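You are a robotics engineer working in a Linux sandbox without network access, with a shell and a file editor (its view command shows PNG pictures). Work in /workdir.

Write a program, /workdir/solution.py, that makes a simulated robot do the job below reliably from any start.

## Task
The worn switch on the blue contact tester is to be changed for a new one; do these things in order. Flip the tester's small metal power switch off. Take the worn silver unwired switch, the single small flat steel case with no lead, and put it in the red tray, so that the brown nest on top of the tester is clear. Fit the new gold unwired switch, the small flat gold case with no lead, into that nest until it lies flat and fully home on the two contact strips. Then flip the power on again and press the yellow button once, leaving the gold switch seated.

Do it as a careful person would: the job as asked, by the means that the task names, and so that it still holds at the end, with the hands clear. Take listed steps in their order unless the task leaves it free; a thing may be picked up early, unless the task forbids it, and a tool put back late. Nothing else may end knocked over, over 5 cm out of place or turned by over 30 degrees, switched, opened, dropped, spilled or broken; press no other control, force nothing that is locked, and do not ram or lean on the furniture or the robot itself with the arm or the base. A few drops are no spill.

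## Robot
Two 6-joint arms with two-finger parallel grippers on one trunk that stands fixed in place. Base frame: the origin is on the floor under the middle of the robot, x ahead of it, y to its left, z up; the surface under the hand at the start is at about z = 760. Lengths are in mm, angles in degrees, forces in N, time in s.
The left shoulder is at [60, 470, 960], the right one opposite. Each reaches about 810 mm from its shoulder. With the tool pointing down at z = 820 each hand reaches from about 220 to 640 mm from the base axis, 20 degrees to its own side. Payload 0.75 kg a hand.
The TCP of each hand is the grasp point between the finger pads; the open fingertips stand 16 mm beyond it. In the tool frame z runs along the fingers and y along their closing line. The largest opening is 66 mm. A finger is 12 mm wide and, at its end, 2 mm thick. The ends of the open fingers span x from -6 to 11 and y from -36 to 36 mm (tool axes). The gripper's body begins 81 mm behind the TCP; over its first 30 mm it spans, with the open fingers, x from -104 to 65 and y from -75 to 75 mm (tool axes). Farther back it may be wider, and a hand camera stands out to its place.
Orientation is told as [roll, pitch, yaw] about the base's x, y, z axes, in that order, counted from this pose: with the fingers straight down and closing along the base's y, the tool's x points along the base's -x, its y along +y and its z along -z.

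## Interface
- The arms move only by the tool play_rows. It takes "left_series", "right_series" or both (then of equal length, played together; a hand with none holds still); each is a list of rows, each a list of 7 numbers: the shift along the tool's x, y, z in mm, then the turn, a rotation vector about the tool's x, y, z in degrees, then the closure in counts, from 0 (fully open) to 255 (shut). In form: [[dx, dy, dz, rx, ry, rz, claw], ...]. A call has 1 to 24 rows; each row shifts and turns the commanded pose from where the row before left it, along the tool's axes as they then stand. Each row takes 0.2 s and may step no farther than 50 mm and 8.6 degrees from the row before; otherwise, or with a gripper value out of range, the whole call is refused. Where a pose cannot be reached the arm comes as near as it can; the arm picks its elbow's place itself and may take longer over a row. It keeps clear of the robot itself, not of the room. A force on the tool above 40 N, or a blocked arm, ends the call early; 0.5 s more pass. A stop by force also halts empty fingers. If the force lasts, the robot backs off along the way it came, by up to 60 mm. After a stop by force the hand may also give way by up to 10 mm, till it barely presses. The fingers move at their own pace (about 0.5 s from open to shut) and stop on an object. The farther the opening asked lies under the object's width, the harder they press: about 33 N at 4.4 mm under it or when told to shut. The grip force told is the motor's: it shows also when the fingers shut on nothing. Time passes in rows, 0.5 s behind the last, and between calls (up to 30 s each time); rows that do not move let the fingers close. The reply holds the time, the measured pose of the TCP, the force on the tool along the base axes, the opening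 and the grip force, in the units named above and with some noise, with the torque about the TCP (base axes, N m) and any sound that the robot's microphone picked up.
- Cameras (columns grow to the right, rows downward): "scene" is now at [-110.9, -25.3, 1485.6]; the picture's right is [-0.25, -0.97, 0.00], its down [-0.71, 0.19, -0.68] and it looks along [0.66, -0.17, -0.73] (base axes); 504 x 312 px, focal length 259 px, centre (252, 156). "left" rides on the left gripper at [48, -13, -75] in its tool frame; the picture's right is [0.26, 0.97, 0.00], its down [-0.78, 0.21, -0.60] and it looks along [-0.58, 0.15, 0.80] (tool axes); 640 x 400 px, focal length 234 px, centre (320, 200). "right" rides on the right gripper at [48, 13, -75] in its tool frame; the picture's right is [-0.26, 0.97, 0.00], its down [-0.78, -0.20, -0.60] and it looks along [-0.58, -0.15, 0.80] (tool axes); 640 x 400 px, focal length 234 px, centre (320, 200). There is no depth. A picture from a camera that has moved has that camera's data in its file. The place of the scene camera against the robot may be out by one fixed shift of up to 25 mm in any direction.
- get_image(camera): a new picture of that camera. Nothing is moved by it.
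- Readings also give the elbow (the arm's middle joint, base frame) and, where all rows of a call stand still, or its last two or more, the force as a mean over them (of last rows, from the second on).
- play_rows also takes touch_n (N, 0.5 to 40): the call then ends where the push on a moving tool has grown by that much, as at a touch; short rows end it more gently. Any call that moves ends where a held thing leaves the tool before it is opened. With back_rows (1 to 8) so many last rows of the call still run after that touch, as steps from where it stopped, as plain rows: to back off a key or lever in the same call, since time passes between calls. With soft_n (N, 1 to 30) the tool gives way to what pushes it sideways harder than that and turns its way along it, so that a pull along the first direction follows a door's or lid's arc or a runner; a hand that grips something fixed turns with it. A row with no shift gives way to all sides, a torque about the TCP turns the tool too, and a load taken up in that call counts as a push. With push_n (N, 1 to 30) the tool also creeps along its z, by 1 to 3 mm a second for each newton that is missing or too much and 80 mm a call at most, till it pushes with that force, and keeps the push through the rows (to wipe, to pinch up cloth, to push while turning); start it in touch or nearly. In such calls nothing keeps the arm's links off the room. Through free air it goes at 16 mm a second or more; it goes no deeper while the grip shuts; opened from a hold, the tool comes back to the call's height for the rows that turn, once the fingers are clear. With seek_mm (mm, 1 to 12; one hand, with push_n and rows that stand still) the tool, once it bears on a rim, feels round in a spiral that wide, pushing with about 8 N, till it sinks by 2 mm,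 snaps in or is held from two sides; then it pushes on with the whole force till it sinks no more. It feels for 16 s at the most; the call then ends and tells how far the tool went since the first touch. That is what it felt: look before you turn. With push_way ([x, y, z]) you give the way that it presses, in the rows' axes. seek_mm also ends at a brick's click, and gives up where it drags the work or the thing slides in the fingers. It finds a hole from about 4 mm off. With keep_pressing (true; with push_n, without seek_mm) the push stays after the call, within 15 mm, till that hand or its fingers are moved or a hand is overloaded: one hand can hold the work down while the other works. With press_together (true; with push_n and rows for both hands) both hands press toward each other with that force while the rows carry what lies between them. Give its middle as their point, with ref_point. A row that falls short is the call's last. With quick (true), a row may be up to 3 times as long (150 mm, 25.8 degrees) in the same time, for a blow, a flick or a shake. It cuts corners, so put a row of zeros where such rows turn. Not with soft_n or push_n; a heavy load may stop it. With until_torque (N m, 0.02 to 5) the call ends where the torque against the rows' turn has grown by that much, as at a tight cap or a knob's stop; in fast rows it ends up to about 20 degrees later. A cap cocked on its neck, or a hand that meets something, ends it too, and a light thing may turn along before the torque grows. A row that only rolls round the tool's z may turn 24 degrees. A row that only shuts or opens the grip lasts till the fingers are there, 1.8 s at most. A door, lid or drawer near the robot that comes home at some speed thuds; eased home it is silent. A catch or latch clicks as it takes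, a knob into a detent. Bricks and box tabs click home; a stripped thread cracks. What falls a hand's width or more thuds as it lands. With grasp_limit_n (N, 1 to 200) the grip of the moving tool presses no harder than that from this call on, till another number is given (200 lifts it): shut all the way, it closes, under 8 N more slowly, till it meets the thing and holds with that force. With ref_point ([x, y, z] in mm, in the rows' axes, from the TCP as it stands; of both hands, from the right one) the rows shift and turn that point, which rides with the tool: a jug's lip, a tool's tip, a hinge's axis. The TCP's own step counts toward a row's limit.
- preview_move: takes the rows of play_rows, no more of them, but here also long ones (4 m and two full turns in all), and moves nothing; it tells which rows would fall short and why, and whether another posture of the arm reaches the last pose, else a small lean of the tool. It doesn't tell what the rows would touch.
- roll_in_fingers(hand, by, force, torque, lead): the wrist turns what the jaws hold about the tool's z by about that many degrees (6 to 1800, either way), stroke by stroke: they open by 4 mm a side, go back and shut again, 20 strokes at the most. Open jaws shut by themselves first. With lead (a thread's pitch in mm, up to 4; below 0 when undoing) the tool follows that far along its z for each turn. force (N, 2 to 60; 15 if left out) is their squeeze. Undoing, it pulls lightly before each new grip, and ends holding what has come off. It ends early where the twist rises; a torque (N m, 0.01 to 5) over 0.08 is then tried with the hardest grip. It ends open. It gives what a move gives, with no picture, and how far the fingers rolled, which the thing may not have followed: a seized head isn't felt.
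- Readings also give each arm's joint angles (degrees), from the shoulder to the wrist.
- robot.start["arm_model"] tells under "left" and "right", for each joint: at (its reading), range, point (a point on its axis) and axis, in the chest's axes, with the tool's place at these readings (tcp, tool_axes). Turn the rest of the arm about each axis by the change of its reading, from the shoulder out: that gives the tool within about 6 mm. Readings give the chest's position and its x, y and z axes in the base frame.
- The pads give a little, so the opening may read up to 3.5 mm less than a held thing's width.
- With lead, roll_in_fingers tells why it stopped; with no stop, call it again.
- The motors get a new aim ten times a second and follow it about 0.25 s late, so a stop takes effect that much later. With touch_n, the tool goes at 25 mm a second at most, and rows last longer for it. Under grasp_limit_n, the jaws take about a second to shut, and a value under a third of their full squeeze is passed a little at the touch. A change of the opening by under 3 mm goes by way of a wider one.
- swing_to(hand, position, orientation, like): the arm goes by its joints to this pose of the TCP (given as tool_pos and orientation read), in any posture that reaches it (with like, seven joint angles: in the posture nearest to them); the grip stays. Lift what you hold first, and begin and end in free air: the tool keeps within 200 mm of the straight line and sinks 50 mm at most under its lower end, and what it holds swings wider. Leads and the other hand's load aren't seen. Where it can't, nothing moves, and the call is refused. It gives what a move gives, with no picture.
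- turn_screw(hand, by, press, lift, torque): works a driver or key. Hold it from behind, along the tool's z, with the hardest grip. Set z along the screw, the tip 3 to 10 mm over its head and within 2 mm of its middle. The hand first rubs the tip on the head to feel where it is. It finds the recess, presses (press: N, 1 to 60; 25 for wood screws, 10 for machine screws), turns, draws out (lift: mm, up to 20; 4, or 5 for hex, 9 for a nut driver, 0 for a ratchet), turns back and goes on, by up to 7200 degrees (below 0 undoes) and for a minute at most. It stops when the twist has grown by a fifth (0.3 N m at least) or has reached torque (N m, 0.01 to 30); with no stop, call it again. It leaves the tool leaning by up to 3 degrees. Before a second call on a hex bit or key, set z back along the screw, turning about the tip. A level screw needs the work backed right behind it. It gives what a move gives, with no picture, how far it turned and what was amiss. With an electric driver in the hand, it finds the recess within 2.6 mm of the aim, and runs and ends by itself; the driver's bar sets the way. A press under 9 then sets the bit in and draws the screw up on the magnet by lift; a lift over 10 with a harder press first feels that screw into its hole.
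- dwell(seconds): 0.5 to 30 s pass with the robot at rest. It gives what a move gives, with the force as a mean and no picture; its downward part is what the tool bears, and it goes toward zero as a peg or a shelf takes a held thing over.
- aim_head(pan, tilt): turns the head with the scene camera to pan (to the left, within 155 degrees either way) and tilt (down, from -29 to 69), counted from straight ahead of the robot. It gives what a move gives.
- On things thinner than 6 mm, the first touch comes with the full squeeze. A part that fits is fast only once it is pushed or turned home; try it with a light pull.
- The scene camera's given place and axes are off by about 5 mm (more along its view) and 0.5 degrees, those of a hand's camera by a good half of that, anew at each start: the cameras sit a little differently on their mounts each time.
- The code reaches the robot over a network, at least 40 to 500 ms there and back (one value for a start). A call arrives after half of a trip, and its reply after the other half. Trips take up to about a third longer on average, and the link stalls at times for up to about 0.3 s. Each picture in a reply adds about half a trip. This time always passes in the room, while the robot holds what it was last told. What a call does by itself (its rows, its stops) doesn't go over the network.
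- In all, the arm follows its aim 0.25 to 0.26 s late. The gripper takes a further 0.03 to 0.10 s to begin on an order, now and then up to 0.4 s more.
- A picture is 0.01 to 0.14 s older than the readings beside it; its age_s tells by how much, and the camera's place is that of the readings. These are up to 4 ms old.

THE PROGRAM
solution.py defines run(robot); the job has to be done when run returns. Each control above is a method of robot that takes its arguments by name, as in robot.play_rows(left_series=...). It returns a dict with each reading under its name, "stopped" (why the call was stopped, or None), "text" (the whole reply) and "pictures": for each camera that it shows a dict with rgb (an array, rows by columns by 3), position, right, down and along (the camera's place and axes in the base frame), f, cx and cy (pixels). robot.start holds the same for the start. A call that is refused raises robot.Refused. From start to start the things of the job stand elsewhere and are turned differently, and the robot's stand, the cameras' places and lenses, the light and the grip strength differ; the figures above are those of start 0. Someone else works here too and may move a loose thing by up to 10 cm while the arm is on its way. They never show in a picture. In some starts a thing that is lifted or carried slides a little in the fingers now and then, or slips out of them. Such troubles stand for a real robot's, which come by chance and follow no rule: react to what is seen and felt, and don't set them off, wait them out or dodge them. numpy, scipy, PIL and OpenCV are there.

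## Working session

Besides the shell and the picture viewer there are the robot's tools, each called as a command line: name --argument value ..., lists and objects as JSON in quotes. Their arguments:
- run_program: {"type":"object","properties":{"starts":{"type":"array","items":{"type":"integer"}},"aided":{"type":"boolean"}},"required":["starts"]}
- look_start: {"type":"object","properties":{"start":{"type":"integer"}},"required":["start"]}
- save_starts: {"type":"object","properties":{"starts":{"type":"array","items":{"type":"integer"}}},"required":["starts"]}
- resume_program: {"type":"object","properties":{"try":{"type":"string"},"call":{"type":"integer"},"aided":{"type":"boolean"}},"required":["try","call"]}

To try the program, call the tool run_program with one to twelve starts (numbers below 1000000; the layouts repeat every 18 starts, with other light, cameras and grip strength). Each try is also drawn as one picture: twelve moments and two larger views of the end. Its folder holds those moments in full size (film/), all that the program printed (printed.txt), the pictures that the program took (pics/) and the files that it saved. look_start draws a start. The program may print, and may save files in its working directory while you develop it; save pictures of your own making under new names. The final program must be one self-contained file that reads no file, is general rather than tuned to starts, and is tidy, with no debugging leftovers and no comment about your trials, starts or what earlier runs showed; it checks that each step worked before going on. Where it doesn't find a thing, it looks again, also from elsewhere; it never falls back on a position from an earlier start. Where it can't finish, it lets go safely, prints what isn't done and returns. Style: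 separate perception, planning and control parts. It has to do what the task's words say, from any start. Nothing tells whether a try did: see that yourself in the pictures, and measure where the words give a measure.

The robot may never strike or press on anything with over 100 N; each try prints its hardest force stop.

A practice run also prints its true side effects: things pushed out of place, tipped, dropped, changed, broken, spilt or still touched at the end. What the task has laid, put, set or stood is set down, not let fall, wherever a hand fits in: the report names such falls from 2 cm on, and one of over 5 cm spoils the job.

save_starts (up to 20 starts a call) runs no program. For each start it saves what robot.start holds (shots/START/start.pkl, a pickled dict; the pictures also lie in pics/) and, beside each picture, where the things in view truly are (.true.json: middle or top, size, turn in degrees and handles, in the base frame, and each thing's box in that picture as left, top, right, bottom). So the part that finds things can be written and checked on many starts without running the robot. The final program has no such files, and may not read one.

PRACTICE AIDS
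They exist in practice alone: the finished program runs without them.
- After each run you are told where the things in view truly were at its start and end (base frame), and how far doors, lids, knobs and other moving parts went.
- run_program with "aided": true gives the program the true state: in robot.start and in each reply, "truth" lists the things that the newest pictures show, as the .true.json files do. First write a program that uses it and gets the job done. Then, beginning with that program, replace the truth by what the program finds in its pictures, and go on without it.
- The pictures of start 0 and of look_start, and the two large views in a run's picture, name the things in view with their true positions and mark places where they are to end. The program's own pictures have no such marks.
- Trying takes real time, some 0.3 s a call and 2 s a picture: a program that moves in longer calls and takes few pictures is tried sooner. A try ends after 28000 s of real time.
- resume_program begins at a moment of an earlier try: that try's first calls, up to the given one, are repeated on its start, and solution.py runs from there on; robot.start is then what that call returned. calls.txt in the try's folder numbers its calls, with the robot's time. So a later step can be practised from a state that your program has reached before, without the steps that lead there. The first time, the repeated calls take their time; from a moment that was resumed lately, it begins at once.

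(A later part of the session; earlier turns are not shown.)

```bash
cd /workdir && cat src/e_job.py
```

```text
# ======================================================================================
# The job
# ======================================================================================

OTHER = {"silver": "gold", "gold": "silver"}
SWINGS = (0, 0, 30, -45, 45)


class Trouble(Exception):
    """A step cannot be finished."""


class Mishap(Exception):
    """A case was missed or lost, and has to be looked for again."""


def expect(condition, otherwise):
    if not condition:
        raise Mishap(otherwise)


class Job:
    """The steps of the job; each one looks at its own outcome before it returns."""

    def __init__(self, robot):
        self.robot = robot
        self.arms = [Arm(robot, side) for side in ("left", "right")]
        self.workplace = None
        self.leads = {}  # for each case, the places where it may lie, likeliest first
        self.seatings = 0

    @property
    def tester(self):
        return self.workplace.tester

    # ---- looking ----

    def survey(self):
        """Find the tray and the tester from above, then the tester exactly with a hand's camera."""
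        for pan, tilt in ((0, 47), (20, 42), (-20, 52), (0, 35)):
            for arm in self.arms:
                arm.park()
            self.robot.aim_head(pan=pan, tilt=tilt)
            picture = self.robot.get_image(camera="scene")["pictures"]["scene"]
            view = View(picture, camera_pose(picture))
            tray = find_tray(view, Pose([400, 0, BENCH_Z]), 400)
            if tray is None:
                continue
            view.hide([tray.place(TRAY_BLOCK * 1.15)])
            for rough in search_tester(view):
                tester = self.confirm_tester(rough)
                if tester is not None:
                    view.pose = view.pose.shifted(tester.p - rough.p)
                    self.map_bench(view, tester, tray.shifted(tester.p - rough.p))
                    return
        raise Trouble("the tester and the red tray were not both found")

    def map_bench(self, view, tester, tray):
        """Note the clutter in a view from above, and the spots that may be the gold case."""
        view.hide([tester.place(HOUSING)])
        self.workplace = Workplace(tester, tray, find_clutter(view))
        spots = [spot for spot in find_spots(view, BENCH_Z + 4, WARM, 30, 20)
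                 if not self.workplace.in_clutter(spot, 25)
                 and plan_touch(self.arms, spot, (-45, 0, 45)).cost < np.inf]
        self.leads = {"silver": [tester.p], "gold": spots[:4] or [tester.p]}

    def confirm_tester(self, rough):
        """The tester's level pose, by which all else is measured from here on, or None."""
        for swing in (0, -35):
            _, arm, pose = plan_vantage(self.arms, rough.place(TESTER_MIDDLE), 130, swing)
            if arm is None:
                break
            self.clear_way(arm)
            arm.travel(pose)
            seen = track_tester(arm.look(), rough, 45)
            if seen is not None:
                tester = Pose.level(np.r_[seen.p[:2], rough.p[2]], seen.yaw)
                arm.correct(tester @ seen.inverse())
                return tester
        return None

    def clear_way(self, arm):
        for other in self.arms:
            if other is not arm:
                other.park()

    def use(self, arm):
        """Make way for an arm and, the first time, measure it against the tester."""
        self.clear_way(arm)
        if len(arm.calibration.sightings) < 2:
            self.view_tester(arm, height=120, swings=(30, -30, 0))
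            self.view_tester(arm)

    def sight(self, arm):
        """A view for which the tester has set the arm's pose right; None if it is not made out."""
        view = arm.look()
        doubt = arm.calibration.doubt(arm.joints)
        seen = track_tester(view, self.tester, doubt) or track_tester(view, self.tester, 30)
        if seen is None:
            return None
        error = self.tester @ seen.inverse()
        arm.correct(error)
        view.pose = error @ view.pose
        return view

    def approach(self, arm, pose):
        """Go to a pose near the tester and measure the arm there, or else from farther back."""
        for back in (0, 45, 90):
            arm.travel(pose.shifted(-back * pose.R @ arm.mount.R[:, 2]))
            if self.sight(arm):
                break
        if back:
            arm.travel(pose)

    def view_tester(self, arm, height=75, swings=(0, 30, -30), target=TESTER_MIDDLE):
        """A good view of the tester's top between the wide open fingers."""
        for attempt, swing in enumerate(swings):
            vantage = plan_vantage([arm], self.tester.place(target), height + 20 * attempt, swing)
            if vantage.cost == np.inf:
                continue
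            arm.travel(vantage.pose)
            arm.grip(FULL_OPENING)
            view = self.sight(arm)
            if view is not None:
                return view
        raise Trouble(f"the {arm.side} camera does not make out the tester")

    def display(self, arm):
        for swings in ((0, 30, -30), (30, -30), (-30, 0)):
            view = self.view_tester(arm, swings=swings, target=DISPLAY_MIDDLE - [15, 0, 0])
            ink = read_display(view, self.tester)
            if ink is not None:
                return ink
        raise Trouble("the display cannot be read")

    def cases_near(self, view, point, span):
        """Sightings of cases round a point, each on whatever it would lie on there."""
        place, sightings = self.workplace, []
        if not place.over_tester(point, -span):
            floor = BENCH_Z if place.over_tester(point) else place.support(point)
            found = find_cases(view, np.r_[point[:2], floor], span)
            sightings = [case for case in found if case.alone and place.open_floor(case.pose.p, -4)]
        if place.over_tester(point, span):
            for level in self.tester.p[2] + np.array([0, PANEL_Z]):
                found = find_cases(view, np.r_[point[:2], level], span)
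                sightings += [case for case in found if abs(place.support(case.pose.p) - level) < 4]
        return sightings

    def resting_pose(self, view, case):
        """A sighted case's pose once it is moved along the line of sight onto what bears it."""
        place = self.workplace
        level = self.tester.p[2] + POCKET_Z if place.over_pocket(case.p) else place.support(case.p)
        return case.shifted((level - case.p[2]) * view.sight_line(case.p))

    def look_down(self, point, swing):
        """Take the handiest arm's camera over a point; returns the arm and its view, or None."""
        vantage = plan_vantage([arm for arm in self.arms if not arm.parked], point, 70, swing)
        if vantage.cost > 45:
            vantage = plan_vantage(self.arms, point, 70, swing)
        if vantage.cost == np.inf:
            return None
        arm = vantage.arm
        self.use(arm)
        arm.travel(vantage.pose)
        arm.grip(FULL_OPENING)
        view = self.sight(arm) if self.workplace.over_tester(point, 30) else None
        return arm, view or arm.look()

    def candidates(self, view, point, metal):
        """What a view shows round a point that may be the silver or the gold case."""
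        place = self.workplace
        if place.over_tray(point, 60):
            self.sight_tray(view)
        cases = self.cases_near(view, point, 130)
        others = [case.pose.p for case in cases] + [self.leads[OTHER[metal]][0]]
        view.hide([self.tester.place(HOUSING), self.tester.place(HEATER)])
        oddments = [Sighting(pose, 1.75, UNKNOWN, True)
                    for pose in find_oddments(view, np.r_[point[:2], BENCH_Z], 130)
                    if place.open_floor(pose.p, 12) and length((others - pose.p)[:, :2]).min() > 20]
        return [sighting._replace(pose=self.resting_pose(view, sighting.pose))
                for sighting in cases + oddments if may_be(sighting, metal, self.leads[metal])]

    def locate(self, metal, tried):
        """Look for a case, settling for a fainter sighting the longer it takes, and doubting the
        places already tried; returns the sighting and the arm that looked last."""
        place, leads, found = self.workplace, self.leads[metal], []

        def promise(sighting):
            return (sighting.quality - length(sighting.pose.p - leads[0]) / 400
                    - 0.25 * sum(length(sighting.pose.p - point) < 10 for point in tried))

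        for number, point in enumerate(search_pattern(leads)):
            if number > 0 and place.in_clutter(point, 60):
                continue
            looked = self.look_down(np.r_[point[:2], place.support(point)], SWINGS[number % 5])
            if looked is None:
                continue
            arm, view = looked
            found += self.candidates(view, point, metal)
            best = max(found, key=promise, default=None)
            if best and promise(best) > 1.8 - 0.08 * number:
                leads.insert(1, best.pose.p)
                return best, arm
        raise Trouble(f"the {metal} switch was not found")

    def sight_tray(self, view):
        """Note where the tray stands, if this view shows it."""
        tray = find_tray(view, self.workplace.tray, 160)
        self.workplace.tray = tray or self.workplace.tray
        return tray is not None

    def locate_tray(self, arm):
        """Look for the tray beneath the case in the hand, first from where the hand is."""
        for number, point in enumerate([None, *search_pattern([self.workplace.tray.p])[:7]]):
            if point is not None:
                vantage = plan_vantage([arm], point, 160, (30, 0, -30)[number % 3], holding=True)
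                if vantage.cost == np.inf:
                    continue
                self.carry(arm, vantage.pose)
            view = arm.look()
            view.hide([(arm.pose @ arm.load).place(CASE_BLOCK * 1.2)])
            if self.sight_tray(view):
                return True
        return False

    def silver_is_in_tray(self, arm, case):
        """Whether one and the same view shows the tray and this case within its walls."""
        return (self.workplace.over_tray(case.p, 60) and self.sight_tray(arm.look())
                and self.workplace.over_tray(case.p))

    def gold_is_seated(self, arm):
        """Whether the gold case is seen, from three sides, to lie flat on the pocket's floor; the
        more often it has been felt to go home, the less the views have to prove."""
        views = [self.view_tester(arm, 45, (swing, swing / 2, 0), np.zeros(3))
                 for swing in (0, -50, 50)]
        return seating_margin(views, self.tester) > -0.02 * np.clip(self.seatings - 1, 0, 4)

    # ---- the tester's controls ----

    def switch_power(self, on):
        """Flip the lever, each time a little farther, until the display is lit or blank."""
        headings = self.tester.yaw + np.array([-90, -75, -60, 60, 75, 90])
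        cost, arm, pose = plan_touch(self.arms, self.tester.place(LEVER_PIVOT + 12 * UP), headings)
        if cost == np.inf:
            raise Trouble("the power switch is out of reach")
        self.use(arm)
        for height, beyond in ((17, 2), (16, 4), (14, 6), (12, 6)):
            self.flip_lever(arm, pose.R, 1 if on else -1, height, beyond)
            if shows_text(self.display(arm)) == on:
                return
        raise Trouble("the display does not follow the power switch")

    def flip_lever(self, arm, axes, way, height, beyond):
        """Draw the lever over with the pad of the finger behind it, at a height above its pivot
        and to so far beyond its middle."""
        opening = 36.0
        behind = -np.sign(way * self.tester.R[:, 0] @ axes[:, 1])
        pad = TIP + [0, behind * opening / 2, -6]

        def pad_at(along, rise=0):
            point = self.tester.place(LEVER_PIVOT + [way * along, 0, height + rise])
            return Pose(point - axes @ pad, axes)

        self.approach(arm, pad_at(-20, 25))
        arm.grip(opening)
        arm.settle(pad_at(-20, 1), across=2.0, upright=3.0)
        self.sight(arm)
        arm.move(pad_at(-15))
        arm.settle(pad_at(-13), across=2.0)
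        arm.move(pad_at(-5))
        arm.move(pad_at(beyond))
        arm.move(pad_at(-8, 5), pad_at(-8, 30))

    def press_button(self):
        """Press the button; press again only if it has neither clicked nor changed the display."""
        top = self.tester.place(BUTTON_TOP)
        cost, arm, pose = plan_touch(self.arms, top, range(-45, 46, 15))
        if cost == np.inf:
            raise Trouble("the yellow button is out of reach")
        self.use(arm)
        before = self.display(arm)
        clicks = arm.clicks
        for press in (8, 12, 16):
            self.approach(arm, pose.shifted(22 * UP))
            arm.grip(0)
            arm.settle(pose.shifted(7 * UP), across=2.0)
            arm.move(pose.shifted(-4 * UP), press=press)
            arm.move(pose.shifted(30 * UP))
            if not same_text(before, self.display(arm)):
                return
            if arm.clicks > clicks:
                break
        raise Trouble("the display does not answer the yellow button")

    # ---- the cases ----

    def aim_at_case(self, arm, grasp, case, span):
        """Look at a case from close by; returns it and the grasp moved along with it."""
        on_tester = self.workplace.over_tester(case.p)
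        view = self.sight(arm) if on_tester else arm.look()
        expect(view, "the tester was not made out")
        if on_tester and metal_of(view, case) == "glare":
            return case, grasp
        sightings = self.cases_near(view, case.p, span)
        expect(sightings, "the case was not seen there")
        seen = self.resting_pose(view, max(sightings, key=lambda sighting: sighting.quality).pose)
        turned = wrap(seen.yaw - case.yaw, 90)
        expect(abs(turned) < 25, "the case was seen turned")
        foot = np.r_[seen.p[:2], self.workplace.support(seen.p)]
        return seen, stance(foot, heading_of(grasp) + turned, grasp.tilt)

    def feel_support(self, arm, grasp, case):
        """Set the open fingertips down beside a case to learn the hand's true height; returns
        how far the case then lies from where it was seen."""
        arm.settle(grasp.shifted(11 * UP), across=2.5, upright=4.0)
        sight = (arm.hand @ arm.mount).p - case.p
        rebound = arm.touch_down(grasp, 10)
        expect(rebound is not None, "the fingertips did not come down beside the case")
        rise = grasp.p[2] - arm.pose.p[2] + rebound
        expect(rise > -6, "the fingertips met something beside the case")
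        arm.correct_height(rise)
        return rise * (UP - sight / sight[2])

    def pick(self, arm, grasp, case):
        """Take hold of a case by its upper part, so that the fingertips stay out of the pocket."""
        arm.grip(GRASP_OPENING)
        expect(arm.travel(grasp.shifted(30 * UP)), "the hand was stopped on its way to the case")
        case, grasp = self.aim_at_case(arm, grasp, case, 40)
        expect(arm.settle(grasp.shifted(13 * UP), across=2.5, upright=4.0), "the hand was stopped")
        case, grasp = self.aim_at_case(arm, grasp, case, 15)
        if not self.workplace.over_nest(case.p):
            drift = self.feel_support(arm, grasp, case)
            case, grasp = case.shifted(drift), grasp.shifted(drift)
        height = max(1.8, case.p[2] + 3.0 - self.workplace.support(case.p))
        self.close_on(arm, grasp.shifted(height * UP), case)

    def close_on(self, arm, grasp, case):
        """Shut the fingers on a case, anew if the hand has crept up, and note how it is held."""
        for _ in range(3):
            arm.grip(GRASP_OPENING)
            arm.settle(grasp, across=2.0, upright=1.1)
            arm.grip(0)
            if arm.pose.p[2] < grasp.p[2] + 2:
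                break
        arm.origin = arm.pose
        square = abs(wrap(heading_of(grasp) - case.yaw, 90)) < 8
        widest = CASE_SIZE[0] + 2 if square else length(CASE_SIZE)
        expect(CASE_SIZE[1] - 3.5 < arm.opening < widest, "the fingers did not close on the case")
        lengthwise = arm.opening + 1.3 > CASE_SIZE[:2].mean()
        arm.load = arm.pose.inverse() @ Pose.level(case.p, heading_of(arm.pose) + 90 * lengthwise)
        arm.load.p[1] = 0.0

    def topple(self, case):
        """Tip a case that stands on its edge onto its face, if there is room for that."""
        cost, arm, start = plan_toppling(self.arms, self.workplace, case)
        if cost < np.inf:
            self.use(arm)
            arm.grip(0)
            if arm.travel(start.shifted(20 * UP)) and arm.settle(start, across=3.0, upright=3.0):
                arm.move(start.shifted((case.p - start.place(TIP)) * [2, 2, 0]))
            self.let_go(arm)

    def carry(self, arm, goal):
        for _ in range(3):
            whole = arm.travel(goal)
            expect(arm.holding, "the case slipped from the fingers")
            if whole:
                break

    def lower(self, arm, pose):
        """Bring the held case down until something bears it, near a pose of the tool."""
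        self.carry(arm, pose.shifted(18 * UP))
        arm.settle(pose.shifted(14 * UP), across=4.0, upright=5.0)
        arm.touch_down(pose.shifted(4 * UP), 30)

    def let_go(self, arm):
        """Open the fingers a little from a hold, without wedging them, and draw them back."""
        if arm.holding:
            wanted = min(max(arm.opening + 10, 30), FULL_OPENING)
            arm.grip(wanted)
            if arm.opening < wanted - 2:
                arm.grip(arm.opening - 0.3)
        clear = arm.pose.shifted(14 * UP)
        arm.move(clear, raised(clear))

    def lay_in_tray(self, arm):
        """Set the held case on the tray's floor; False if the tray is not found within reach."""
        place = self.workplace
        for _ in range(5):
            pose = plan_delivery(arm, place, place.tray_site())
            if pose is None:
                break
            expected = place.tray
            self.carry(arm, raised(pose))
            if not self.locate_tray(arm):
                break
            moved = place.tray.p - expected.p
            if length(moved) < 12 and abs(wrap(place.tray.yaw - expected.yaw, 180)) < 12:
                self.lower(arm, pose.shifted(moved))
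                return True
        return False

    def aim_at_pocket(self, arm, axes):
        """The tool's pose that centres the held case in the pocket, and the room it has now."""
        view = self.sight(arm)
        expect(arm.holding, "the case slipped from the fingers")
        expect(view, "the tester was not made out")
        arm.load = fit_held_case(view, arm.pose, arm.load)
        goal = Pose(self.tester.place(POCKET_Z * UP) - axes @ arm.load.p, axes)
        return goal, room_in_pocket(self.tester.inverse() @ arm.pose @ arm.load)

    def seat(self, arm):
        """Press the held case into the pocket, steering by where it and the nest are seen."""
        pose = plan_delivery(arm, self.workplace, self.workplace.nest_site())
        if pose is None:
            return False
        self.carry(arm, pose.shifted(28 * UP))
        goal, _ = self.aim_at_pocket(arm, pose.R)
        arm.settle(goal.shifted(10 * UP))
        goal, _ = self.aim_at_pocket(arm, pose.R)
        for _ in range(5):
            arm.settle(goal.shifted(7 * UP), across=0.9)
            rebound = arm.touch_down(goal, 10)
            goal, room = self.aim_at_pocket(arm, pose.R)
            if rebound is not None and rebound < 1.5 and room > 1.2:
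                self.seatings += 1
                break
        return True

    def lay_aside(self, arm, site):
        """Set the held case down at a site on the bench, or else where it was taken from."""
        pose = plan_delivery(arm, self.workplace, site)
        self.lower(arm, arm.origin if pose is None else pose)

    def bring(self, metal, goal_site, deliver, arrived):
        """Take a case to its goal, from hand to hand by way of the bench if need be, and go on
        until it is seen there.  One that merely fell there is set down anew, if a hand fits in."""
        place, leads = self.workplace, self.leads[metal]
        tried, shunned, set_down = [], [], True
        for attempt in range(14):
            sighting, arm = self.locate(metal, tried)
            case = sighting.pose
            tried.append(case.p)
            there = arrived(arm, case)
            if there and (set_down or attempt > 7):
                return
            if sighting.metal == UNKNOWN:
                self.topple(case)
                continue
            handover = place.handover_site(self.leads[OTHER[metal]][0])
            (cost, arm, grasp), site = plan_transfer(
                self.arms, place, case, goal_site(), handover, shunned)
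            if there and (cost > AWKWARD or site is handover):
                return
            if cost == np.inf:
                if sighting.quality > 1.9 and len(tried) > 1:
                    raise Trouble(f"the {metal} switch lies where the fingers do not fit in")
                continue
            self.use(arm)
            shunned.append(grasp.R)
            try:
                self.pick(arm, grasp, case)
                tried, shunned = [], []
                if site is handover or not deliver(arm):
                    self.lay_aside(arm, handover)
            except Mishap as mishap:
                print(f"{metal} switch: {mishap}; looking again")
                self.unburden(arm)
            if not tried:
                leads[:], set_down = [arm.pose.place(TIP)], arm.holding
            self.let_go(arm)
        raise Trouble(f"the {metal} switch could not be put in its place")

    def unburden(self, arm):
        """If the hand holds a case aloft, put it back where it came from."""
        if arm.holding and arm.origin and length(arm.pose.p - arm.origin.p) > 5:
            with suppress(Mishap):
                self.lower(arm, arm.origin)

    def discard_silver(self):
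        self.bring("silver", self.workplace.tray_site, self.lay_in_tray, self.silver_is_in_tray)

    def fit_gold(self):
        self.bring("gold", self.workplace.nest_site, self.seat,
                   lambda arm, case: self.workplace.over_nest(case.p) and self.gold_is_seated(arm))

    def withdraw(self):
        for arm in self.arms:
            if arm.holding:
                self.unburden(arm)
                self.let_go(arm)
            arm.park()
            arm.grip(FULL_OPENING)


def run(robot):
    job = Job(robot)
    steps = [("find the tester", job.survey),
             ("switch the power off", lambda: job.switch_power(False)),
             ("put the silver switch in the red tray", job.discard_silver),
             ("seat the gold switch in the nest", job.fit_gold),
             ("switch the power on", lambda: job.switch_power(True)),
             ("press the yellow button", job.press_button)]
    try:
        while steps:
            steps[0][1]()
            print("done:", steps.pop(0)[0])
    except (Trouble, robot.Refused) as trouble:
        print(f"stopped because {trouble}; not done:", ", ".join(name for name, _ in steps))
    finally:
        job.withdraw()
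```

```bash
cd /workdir && cat src/b_perception.py
```

```text
# ======================================================================================
# Perception
# ======================================================================================

Outline = namedtuple("Outline", "points tangents tints parts sides")
Fit = namedtuple("Fit", "pose outline seen matched")
Sighting = namedtuple("Sighting", "pose quality metal alone")
UNKNOWN = "unknown"

# Takes log(R, G, B) to brightness and two colour differences of like weight.
OPPONENT = np.array([[0.33, 0.33, 0.33], [1.3, -1.3, 0.0], [0.5, 0.5, -1.0]], np.float32).T


def camera_pose(picture):
    axes = np.column_stack([picture["right"], picture["down"], picture["along"]])
    return Pose(picture["position"], Rotation.from_matrix(axes).as_matrix())


class View:
    """A picture, the camera's pose as best known, and which pixels the fingers leave clear."""

    def __init__(self, picture, pose):
        self.rgb = np.asarray(picture["rgb"], np.float32)
        self.log = np.log(self.rgb + 12)
        fine, coarse = (cv2.GaussianBlur(self.log, (0, 0), sigma) for sigma in (0.7, 2.5))
        self.detail = (fine - coarse) @ OPPONENT
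        self.pose = pose
        self.focal = picture["f"]
        self.centre = np.array([picture["cx"], picture["cy"]]) - 0.5
        self.clear = np.zeros(self.rgb.shape[:2], np.uint8)
        self.clear[3:-3, 3:-3] = 1

    def hide(self, solids):
        for corners in solids:
            hull = cv2.convexHull(np.rint(self.project(corners)).astype(np.int32))
            cv2.fillConvexPoly(self.clear, hull, 0)
            cv2.polylines(self.clear, [hull], True, 0, 5)

    def project(self, points):
        local = self.pose.local(points)
        return local[..., :2] * self.focal / np.maximum(local[..., 2:], 5.0) + self.centre

    def sight_line(self, point):
        """The step along the line of sight through a point that rises by 1 mm."""
        return (self.pose.p - point) / (self.pose.p - point)[2]

    def pixels_per_mm(self, point):
        return self.focal / max(self.pose.local(point)[2], 30.0)

    def pick(self, image, pixels):
        """Nearest-pixel values; places outside the picture read its border."""
        cols = np.clip(pixels[..., 0] + 0.5, 0, image.shape[1] - 1).astype(np.intp)
        rows = np.clip(pixels[..., 1] + 0.5, 0, image.shape[0] - 1).astype(np.intp)
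        return image[rows, cols]

    def sees(self, pixels):
        return self.pick(self.clear, pixels) > 0

    def sample(self, image, pixels):
        """Interpolated values at a two-dimensional array of pixels."""
        return cv2.remap(image, pixels.astype(np.float32), None, cv2.INTER_LINEAR,
                         borderMode=cv2.BORDER_REPLICATE)

    def values(self, image, points):
        """The image's values at those of the points that are in sight."""
        pixels = self.project(points)
        return self.pick(image, pixels[self.sees(pixels)])


def trace_outline(view, pose, parts, spacing):
    """Points along the parts' silhouettes, in the model's frame, about spacing pixels apart."""
    pieces = []
    for number, part in enumerate(parts):
        pixels = view.project(pose.place(part.corners))
        hull = cv2.convexHull(pixels.astype(np.float32), returnPoints=False)[:, 0]
        for a, b in zip(hull, np.roll(hull, -1)):
            count = int(np.clip(length(pixels[b] - pixels[a]) / spacing, 1, 60))
            edge = part.corners[b] - part.corners[a]
            steps = (np.arange(count)[:, None] + 0.5) / count
            pieces.append((part.corners[a] + steps * edge, np.tile(edge / length(edge), (count, 1)),
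                           np.tile(part.tint, (count, 1)), np.full(count, number),
                           np.full(count, len(pieces))))
    return Outline(*(np.concatenate(column) for column in zip(*pieces)))


def project_outline(view, pose, outline):
    """The outline's points in the base frame, their pixels and outward normals there."""
    points = pose.place(outline.points)
    pixels = view.project(points)
    along = view.project(points + outline.tangents @ pose.R.T) - pixels
    normals = along[:, ::-1] * [1, -1] / (length(along)[:, None] + 1e-9)
    return points, pixels, normals


def contrast(difference, tints):
    """Strength of an inside-minus-outside difference of log colours, by each point's tint."""
    if tints.any():
        return (difference * tints).sum(-1)
    return length(difference @ OPPONENT)


def probe(view, pose, outline, offsets, slack, full=0.2):
    """Edge evidence from 0 to 1 for each offset of the model (rows) and outline point (columns).

    slack is how far (mm) an edge may lie from the outline; hidden points give NaN.
    """
    points, pixels, normals = project_outline(view, pose, outline)
    middle = np.average(points, axis=0, weights=view.sees(pixels) + 1e-3)
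    gap = max(1.2, slack * view.pixels_per_mm(middle))
    image = cv2.GaussianBlur(view.log, (0, 0), 0.4 * gap)
    evidence = []
    for chunk in np.array_split(offsets, 1 + len(offsets) * len(points) // 200000):
        pixels = view.project(points + chunk[:, None])
        inner, outer = pixels - gap * normals, pixels + gap * normals
        strength = contrast(view.pick(image, inner) - view.pick(image, outer), outline.tints)
        evidence.append(np.where(view.sees(inner) & view.sees(outer),
                                 np.clip(strength / full, -0.5, 1), np.nan))
    return np.concatenate(evidence)


def find_edges(view, pixels, normals, tints, reach):
    """Sub-pixel distance along each normal to the best edge within reach, or NaN."""
    steps = np.arange(-reach - 3, reach + 3.1, 0.5)
    probes = pixels[:, None] + steps[:, None] * normals[:, None]
    slope = gaussian_filter1d(view.sample(view.log, probes), 1.8, axis=1, order=1)
    strength = contrast(-slope, tints[:, None]) * view.sees(probes)
    peaks = (strength == maximum_filter(strength, (1, 3))) & (abs(steps) <= reach)
    best = np.clip((peaks * strength / (1 + (steps / reach) ** 2)).argmax(1), 6, len(steps) - 7)
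    rows = np.arange(len(pixels))

    # The edge's middle is taken on the plain colours, as logarithms pull it to the dark side.
    colours = view.sample(view.rgb, probes)
    jump = colours[rows, best + 3] - colours[rows, best - 3]
    rise = gaussian_filter1d((colours * jump[:, None]).sum(-1), 1.0, axis=1, order=1)
    window = best[:, None] + np.arange(-3, 4)
    weights = np.maximum(rise[rows[:, None], window], 0) ** 2 + 1e-9
    distance = (weights * steps[window]).sum(1) / weights.sum(1)
    found = peaks[rows, best] & (strength[rows, best] > 0.008)
    return np.where(found, distance, np.nan)


def fit_pose(view, parts, pose, freedom, reaches, spacing=4):
    """Move a model from pose until its outline lies on the picture's edges.

    freedom is how far it may plausibly shift along (mm) and turn about (degrees) the base's
    x, y and z; reaches are the shrinking widths (pixels) of the search for edges.
    """
    start, change = pose, np.zeros(6)
    stiffness = np.diag(1 / np.maximum(freedom, 1e-3) ** 2)
    for reach in reaches:
        outline = trace_outline(view, pose, parts, spacing)
        _, pixels, normals = project_outline(view, pose, outline)
        distance = find_edges(view, pixels, normals, outline.tints, reach)
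        found = np.isfinite(distance)
        edges = pixels + np.nan_to_num(distance)[:, None] * normals
        for scale in reach * np.array([0.6, 0.4, 0.25, 0.2, 0.2]):
            points = pose.place(outline.points)
            here = view.project(points)
            miss = ((edges - here) * normals).sum(1)
            gain = np.column_stack([((view.project(points + 0.1 * axis) - here) * normals).sum(1)
                                    for axis in np.eye(3)]) / 0.1
            jacobian = np.hstack([gain, np.radians(np.cross(points - pose.p, gain))])
            weighted = jacobian.T * (found / (1 + (miss / scale) ** 2) ** 2)
            change += np.linalg.solve(weighted @ jacobian + stiffness,
                                      weighted @ miss - stiffness @ change)
            pose = start.displaced(change)
    return Fit(pose, outline, view.sees(pixels), found & (abs(miss) < 0.5 * reach))


def distinct_best(scores, places, count, apart):
    """Indices of up to count top scores whose places lie apart from one another."""
    scores, chosen = np.array(scores, float), []
    while len(chosen) < count and np.isfinite(scores).any():
        chosen.append(int(np.nanargmax(scores)))
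        scores[length(places - places[chosen[-1]]) < apart] = np.nan
    return chosen


def plan_view(view, height, pitch):
    """The bench as seen from above at this height: places, log colours and what is in sight."""
    xs, ys = np.arange(150, 800, pitch), np.arange(-550, 550, pitch)
    places = np.stack(np.meshgrid(xs, ys, [height], indexing="ij"), -1)[:, :, 0]
    pixels = view.project(places)
    return places, view.sample(view.log, pixels), view.sees(pixels)


def find_spots(view, height, tint, size, count):
    """Places at this height where a patch of about this size stands out in this tint."""
    places, colours, seen = plan_view(view, height, size / 8)
    value = colours @ np.float32(tint)
    relief = cv2.GaussianBlur(value, (0, 0), 2.0) - cv2.GaussianBlur(value, (0, 0), 7.0)
    peaks = (relief == maximum_filter(relief, 7)) & seen & (relief > 0.02)
    return places[peaks][np.argsort(-relief[peaks])[:count]]


# ---- the fingers ---------------------------------------------------------------------

def fit_fingers(view, tool, opening):
    """Where the open fingers are in a view whose camera was placed by the nominal mount.

    Returns their pose and the share of their outline that lies on edges.
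    """
    parts = [Part(corners, PLAIN) for corners in both_fingers(FINGER_END, opening)]
    outline = trace_outline(view, tool, parts, 4)
    outline = Outline(*(column[outline.points[:, 2] > -9.4] for column in outline))
    offsets = lattice((10, 10, 10), 1.0) @ tool.R.T
    evidence = probe(view, tool, outline, offsets, 0.7, full=0.4)
    scores = np.nanmean(evidence, 1) - 0.0005 * length(offsets) ** 2
    best = None
    for index in distinct_best(scores, offsets, 6, 3.0):
        fit = fit_pose(view, parts, tool.shifted(offsets[index]), [3, 3, 3, 0.4, 0.4, 0.4],
                       (6, 4, 3, 2, 2), spacing=3)
        real = fit.outline.points[:, 2] > -9.4
        shares = [fit.matched[real & (fit.outline.sides == side)].mean()
                  for side in np.unique(fit.outline.sides[real])]
        if best is None or np.mean(shares) > best[1]:
            best = fit.pose, np.mean(shares)
    return best


# ---- the tester ----------------------------------------------------------------------

def part_scores(evidence, outline):
    """Mean evidence of each part, with hidden points counting as none."""
    return np.stack([np.nan_to_num(evidence[:, outline.parts == part]).mean(1)
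                     for part in np.unique(outline.parts)], 1)


def search_tester(view):
    """Rough poses of the tester in a view, from its button or its nest; likeliest first."""
    offsets = lattice((6, 6, 0), 3.0)
    level = BENCH_Z + RIM_HEIGHT - 4
    seeds = [(spot, BUTTON_TOP * [1, 1, 0]) for spot in find_spots(view, level, WARM, 24, 8)]
    seeds += [(spot, np.zeros(3)) for spot in find_spots(view, level, RED, 50, 5)]
    scores, poses = [], []
    for spot, feature in seeds:
        for yaw in range(-90, 91, 6):
            pose = Pose.level(spot + 4 * UP - turn(UP * yaw) @ feature, yaw)
            outline = trace_outline(view, pose, TESTER_PARTS, 3)
            panel, _, nest, knob = part_scores(probe(view, pose, outline, offsets, 4.0), outline).T
            score = np.minimum(nest, knob) + np.minimum(2 * panel, nest)
            scores.append(score.max())
            poses.append(pose.shifted(offsets[score.argmax()]))
    best = distinct_best(scores, np.array([pose.p for pose in poses]), 3, 60.0)
    return [fit_pose(view, TESTER_PARTS, poses[index], [8, 8, 0, 0, 0, 5], (3, 2, 2), 2).pose
            for index in best if scores[index] > 0.6]


def track_tester(view, expected, doubt):
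    """The tester's exact pose in a hand's view, within doubt (mm) of expected, or None."""
    def refine(pose, reaches):
        return fit_pose(view, TESTER_PARTS, pose, [doubt / 2] * 3 + [doubt / 8] * 3, reaches)

    step = max(2.5, doubt / 9)
    outline = trace_outline(view, expected, TESTER_PARTS, 9)
    offsets = lattice((doubt, doubt, doubt * 0.6), step)
    scores = part_scores(probe(view, expected, outline, offsets, step) - 0.3, outline).sum(1)
    fits = [refine(expected.shifted(offsets[index]), (10, 7, 4, 2.5, 2))
            for index in distinct_best(scores, offsets, 5, 2 * step)]
    fits += [refine(expected, (30, 22, 15, 10, 7, 4, 2.5, 2)[first:]) for first in (0, 4)]
    best = max(fits, key=lambda fit: fit.matched.sum() - 0.4 * fit.seen.sum())
    best = refine(best.pose, (5, 3, 2, 2))
    sides = np.bincount(best.outline.sides, best.matched)
    parts = np.bincount(best.outline.parts, best.matched)
    sound = (best.matched.sum() >= max(40, 0.6 * best.seen.sum())
             and (sides >= 3).sum() >= 4 and (parts >= 6).sum() >= 2)
    return best.pose if sound else None


def read_display(view, tester):
    """The display's inkiness from 0 to 1 on a grid, NaN where hidden; None if mostly hidden."""
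    pixels = view.project(tester.place(DISPLAY_MIDDLE + lattice((6, 42, 0), 1.0)))
    seen = view.sees(pixels)
    if seen.mean() < 0.6:
        return None
    brightness = view.sample(view.rgb, pixels[None])[0].mean(-1)
    return np.where(seen, 1 - brightness / np.percentile(brightness[seen], 90), np.nan)


def shows_text(ink):
    return np.nanpercentile(ink, 90) > 0.25


def same_text(ink, other):
    both = np.isfinite(ink + other)
    return np.corrcoef(ink[both], other[both])[0, 1] > 0.55


# ---- the tray and the clutter ----------------------------------------------------------

def turned_grids(centre, span, pitch, step):
    """Square grids of places round centre, turned step by step through half a circle."""
    grid = square_grid(span, pitch)
    return [(yaw, Pose.level(centre, yaw).place(grid)) for yaw in range(0, 180, step)]


def tray_votes(view, places):
    """For points of a view, 1 where they are red like the tray, -1 where not, 0 where hidden."""
    redness = cv2.blur(view.log @ np.float32(RED), (3, 3))
    votes = np.clip((redness - np.median(redness) - 0.2) / 0.1, -1, 1) * view.clear
    return view.pick(votes, view.project(places))


def silhouette_sums(rays, votes, steps):
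    """The sum of the votes of the rays that meet the tray, for its middle at each pair of steps.

    A ray is a row of points in the tray's axes.  Those inside the tray follow one another, so
    their number less that of such pairs of neighbours is 1 for a ray that meets it.
    """
    inside = abs(rays[..., :2, None] - steps) < TRAY_HALF[:, None]
    terms = np.concatenate([inside, inside[:, 1:] & inside[:, :-1]], axis=1).astype(np.float32)
    signs = np.where(np.arange(terms.shape[1]) < inside.shape[1], 1, -1)
    weighted = terms[:, :, 0] * np.float32(np.outer(votes, signs))[..., None]
    return np.tensordot(weighted, terms[:, :, 1], ((0, 1), (0, 1)))


def find_tray(view, expected, span):
    """The red tray's pose within span of where it is expected, or None.

    Where the view leaves it open, the pose nearest to the expected one is taken.
    """
    places = np.r_[expected.p[:2], BENCH_Z + TRAY_HEIGHT / 2] + square_grid(span + 60, 6.0)
    red = np.maximum(tray_votes(view, places), 0)
    cover = cv2.blur(red, (21, 21), borderType=cv2.BORDER_CONSTANT)
    if cover.max() < 0.3:
        return None
    middle = places[cover == cover.max()][0]
    places = middle + lattice((180, 180, 0), 6.0)
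    votes = tray_votes(view, places)
    rises = np.linspace(-0.5, 0.5, 5)[:, None] * TRAY_HEIGHT
    rays = np.array([place + rises * view.sight_line(place) for place in places[votes != 0]])

    scores, poses = [], []
    for yaw in np.arange(0, 180, 6) + expected.yaw:
        axes = Pose.level(np.r_[middle[:2], BENCH_Z], yaw)
        centres = axes.place(square_grid(60, 4.0))
        score = silhouette_sums(axes.local(rays), votes[votes != 0], np.arange(-60, 61, 4.0))
        score -= 0.4 * np.minimum(length(centres - expected.p), 60)
        score -= 0.2 * abs(wrap(yaw - expected.yaw, 180))
        scores.append(score.max())
        poses.append(Pose.level(centres[score == score.max()][0], yaw))
    return poses[np.argmax(scores)] if max(scores) > 140 else None


def find_clutter(view):
    """Places on the bench that lie in a broad patch of fine detail, such as a bunch of wires."""
    places, colours, seen = plan_view(view, BENCH_Z + 10, 4.0)
    brightness = colours.mean(-1)
    detail = cv2.blur(abs(brightness - cv2.blur(brightness, (3, 3))), (3, 3)) > 0.035
    broad = cv2.morphologyEx(np.uint8(detail & seen), cv2.MORPH_OPEN, np.ones((11, 11), np.uint8))
    return places[broad > 0]


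# ---- the switch cases ------------------------------------------------------------------

def case_like_places(view, centre, span):
    """Rough poses of smooth, sharply bounded, case-sized rectangles on the level of centre."""
    scores, poses = [], []
    for yaw, places in turned_grids(centre, span + 15, 1.5, 10):
        pixels = view.project(places + CASE_SIZE[2] * UP)
        plan = view.sample(view.detail, pixels)
        rough = np.sqrt(cv2.blur((plan ** 2).sum(-1), (7, 11)))
        contrasts = []
        for axis, window, half in ((0, (11, 1), 8), (1, (1, 15), 6)):
            strips = cv2.blur(plan, window)
            steps = length(np.roll(strips, 1, axis) - np.roll(strips, -1, axis))
            contrasts += [np.roll(steps, way * half, axis) for way in (-1, 1)]
        contrasts = np.array(contrasts) / (np.array(contrasts) + 0.04 + 3 * rough)
        score = contrasts.mean(0) + contrasts.min(0)
        in_sight = cv2.blur(view.sees(pixels) * 1.0, (9, 13)) > 0.9
        score *= in_sight & (length(places - centre) <= span)
        peaks = (score == maximum_filter(score, 7)) & (score > 0.3)
        scores += list(score[peaks])
        poses += [Pose.level(place, yaw) for place in places[peaks]]
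    best = distinct_best(scores, np.array([pose.p for pose in poses]), 6, 10.0)
    return [poses[index] for index in best]


def case_evidence(view, pose, offsets):
    """How well sharp edges bear out a case at each of these offsets from pose, from 0 to 2."""
    outline = trace_outline(view, pose, CASE_PARTS, 2.5 * view.pixels_per_mm(pose.p))
    points, _, normals = project_outline(view, pose, outline)
    pixels = view.project(points + offsets[:, None])
    steps = length(view.sample(view.detail, pixels + 1.5 * normals)
                   - view.sample(view.detail, pixels - 1.5 * normals))
    faces = pose.place(lattice((9, 6, 0), 3.0) + CASE_SIZE[2] * UP) + offsets[:, None]
    rough = length(view.sample(view.detail, view.project(faces))).mean(1, keepdims=True)
    evidence = np.where(view.sees(pixels), steps / (steps + 0.1 + rough), 0.3)
    counts = np.bincount(outline.sides)
    sides = [evidence[:, outline.sides == side].mean(1) for side in np.flatnonzero(counts >= 4)]
    return evidence.mean(1) + np.min(sides, axis=0)


def fit_case(view, pose, freedom):
    """The case model drawn onto the edges near pose, and how well it lies on them (0 to 1)."""
    scale = view.pixels_per_mm(pose.p)
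    reaches = np.maximum(scale * np.array([1.6, 1.2, 1.0]), 1.6)
    fit = fit_pose(view, CASE_PARTS, pose, freedom, reaches, spacing=max(1.5, 1.2 * scale))
    return fit.pose, fit.matched.sum() / max(fit.seen.sum(), 0.6 * len(fit.seen))


def metal_of(view, case):
    """What a case's top face shows: "gold", "silver", "glare" if it is washed out, or None."""
    face = view.values(view.rgb, case.place(lattice((8, 6, 0), 2.0) + CASE_SIZE[2] * UP))
    if len(face) < 20:
        return None
    red, green, blue = np.median(face, axis=0) + 8
    warmth = np.log(red / blue)
    if np.log(red / green) > 0.24 or not -0.25 < warmth < 0.82:
        return None
    washed_out = red - 8 > 0.95 * np.percentile(view.rgb[..., 0], 99.9)
    return "gold" if warmth > 0.27 else "glare" if washed_out else "silver"


def lies_alone(view, case):
    """Whether a case has plain ground around it, unlike anything in a bunch of wires."""
    around = lattice((30, 30, 0), 2.0)
    detail = view.values(view.detail, case.place(around[length(around) > 19] + 4 * UP))
    return len(detail) > 0 and np.median(length(detail)) < 0.045


def best_match(scores, guesses, offsets):
    """The top score in a table of guesses (rows) and their offsets (columns), and its pose."""
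    guess, offset = np.unravel_index(np.argmax(scores), np.shape(scores))
    return np.max(scores), guesses[guess].shifted(offsets[offset])


def sight_case(view, guess):
    """A sighting of the case near guess and on its level."""
    guesses = [Pose.level(guess.p, guess.yaw + turned) for turned in (-4, 4)]
    offsets = lattice((5, 5, 0), 1.0)
    score, start = best_match([case_evidence(view, pose, offsets) for pose in guesses],
                              guesses, offsets)
    pose, share = fit_case(view, start, [3, 3, 1, 2, 2, 8])
    score = max(score, case_evidence(view, pose, lattice((0.5, 0.5, 0), 0.5)).max())
    level = Pose.level(pose.p + (guess.p - pose.p)[2] * view.sight_line(pose.p), pose.yaw)
    return Sighting(level, score + share, metal_of(view, pose), lies_alone(view, pose))


def find_cases(view, centre, span):
    """Sightings of the cases that lie within span of centre and about on its level."""
    sightings = []
    for rough in case_like_places(view, centre, span):
        either_way = [sight_case(view, Pose.level(rough.p, rough.yaw + yaw)) for yaw in (0, 90)]
        sightings.append(max(either_way, key=lambda sighting: sighting.quality))
    return [sighting for sighting in sightings if sighting.quality > 1.45 and sighting.metal]


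def find_oddments(view, centre, span):
    """Level poses, with x along their length, of lone things of about a case's size but of any
    outline, such as a case that stands on its edge."""
    places = centre + square_grid(span, 1.5)
    pixels = view.project(places + 10 * UP)
    edges = length(view.sample(view.detail, pixels)) > 0.075
    busy = cv2.dilate(np.uint8(edges | ~view.sees(pixels)), np.ones((5, 5), np.uint8))
    count, labels = cv2.connectedComponents(np.pad(busy, 1, constant_values=1))
    poses = []
    for label in range(2, count):
        points = places[edges & (labels[1:-1, 1:-1] == label)]
        if len(points) > 50:
            variances, axes = np.linalg.eigh(np.cov(points[:, :2].T))
            if 2.5 < variances[0] ** 0.5 < 9 and 6 < variances[1] ** 0.5 < 12:
                poses.append(Pose.level(points.mean(0), bearing(axes[:, 1])))
    return poses


def may_be(sighting, metal, leads):
    """Whether a sighting may be of the case of this metal, given where that is thought to lie."""
    distance = length((leads - sighting.pose.p)[:, :2]).min()
    if sighting.metal == "glare":
        return distance < 45
    if sighting.metal == "gold":
        return metal == "gold"
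    # Other steel cases lie about the bench, so anything but gold is trusted only nearby.
    return sighting.metal in (metal, UNKNOWN) and distance < 170


def fit_held_case(view, tool, load):
    """The held case's pose in the tool's frame, allowing for a slide since it was last known.

    The pads hide its ends, so it is told by lines that run from pad to pad: three that should be
    edges (its top's far and near one, and the near lower one) and three on its smooth top.
    """
    up, across = load.R[:, 2], lattice((0, 5, 0), 1.0)
    half_depth = CASE_SIZE[:2] / 2 @ abs(load.R[1, 1::-1])
    section = np.array([[1, 1], [-1, 1], [-1, 0], [-0.5, 1], [0, 1], [0.5, 1]])
    lines = section @ [np.cross([0, half_depth, 0], up), CASE_SIZE[2] * up]
    slides = lattice((7, 0, 4), 0.25)
    points = load.p + slides[:, None] + (lines[:, None] + across).reshape(-1, 3)
    pixels = view.project(tool.place(points))
    along = pixels[0, 1] - pixels[0, 0]
    gap = along[::-1] * [1.5, -1.5] / length(along)
    steps = view.sample(view.detail, pixels + gap) - view.sample(view.detail, pixels - gap)
    steps = steps.reshape(len(slides), len(lines), len(across), 3)
    edges, rough = length(steps[:, :3].mean(2)), length(steps[:, 3:]).mean((1, 2))
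    scores = edges / (edges + 0.07) @ [1.3, 0.8, 0.3] - 4 * rough - abs(slides) @ [0.035, 0, 0.13]
    return load.shifted(slides[scores.argmax()])


def fit_nested_case(views, tester, rest, spans):
    """The score and pose of the case that several views of the nest bear out best, among those
    that lie within spans of rest, a pose in the tester's frame."""
    offsets = lattice((*spans, 0), 0.5) @ tester.R.T
    guesses = [tester @ rest @ Pose.level(np.zeros(3), yaw) for yaw in range(82, 99, 4)]
    evidence = np.array([[case_evidence(view, guess, offsets) for guess in guesses]
                         for view in views])
    maps = evidence.reshape(len(views), len(guesses), round(4 * spans[0]) + 1, -1)
    scores = maximum_filter(maps, (1, 1, 2, 2)).mean(0)  # each view may be out by a step
    return best_match(scores.reshape(len(guesses), -1), guesses, offsets)


def seating_margin(views, tester):
    """By how much views of the nest favour a gold case flat on the pocket's floor over one that
    leans on a wall.  Near a wall the two look alike, so a flat case counts for less there."""
    flat, case = fit_nested_case(views, tester, Pose(POCKET_Z * UP), (3.5, 3.5))
    if flat < 0.9 or not {metal_of(view, case) for view in views} & {"gold", "glare"}:
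        return -np.inf
    leaning = max(fit_nested_case(views, tester, *rest)[0] for rest in LEANING_RESTS)
    return flat - leaning - 0.03 * abs(tester.local(case.p)[:2]).max()


def room_in_pocket(case):
    """The least gap between a case, given in the tester's frame, and the pocket's walls."""
    corners = case.place(CASE_BLOCK[:4])
    return (POCKET_HALF - abs(corners[:, :2])).min()
```

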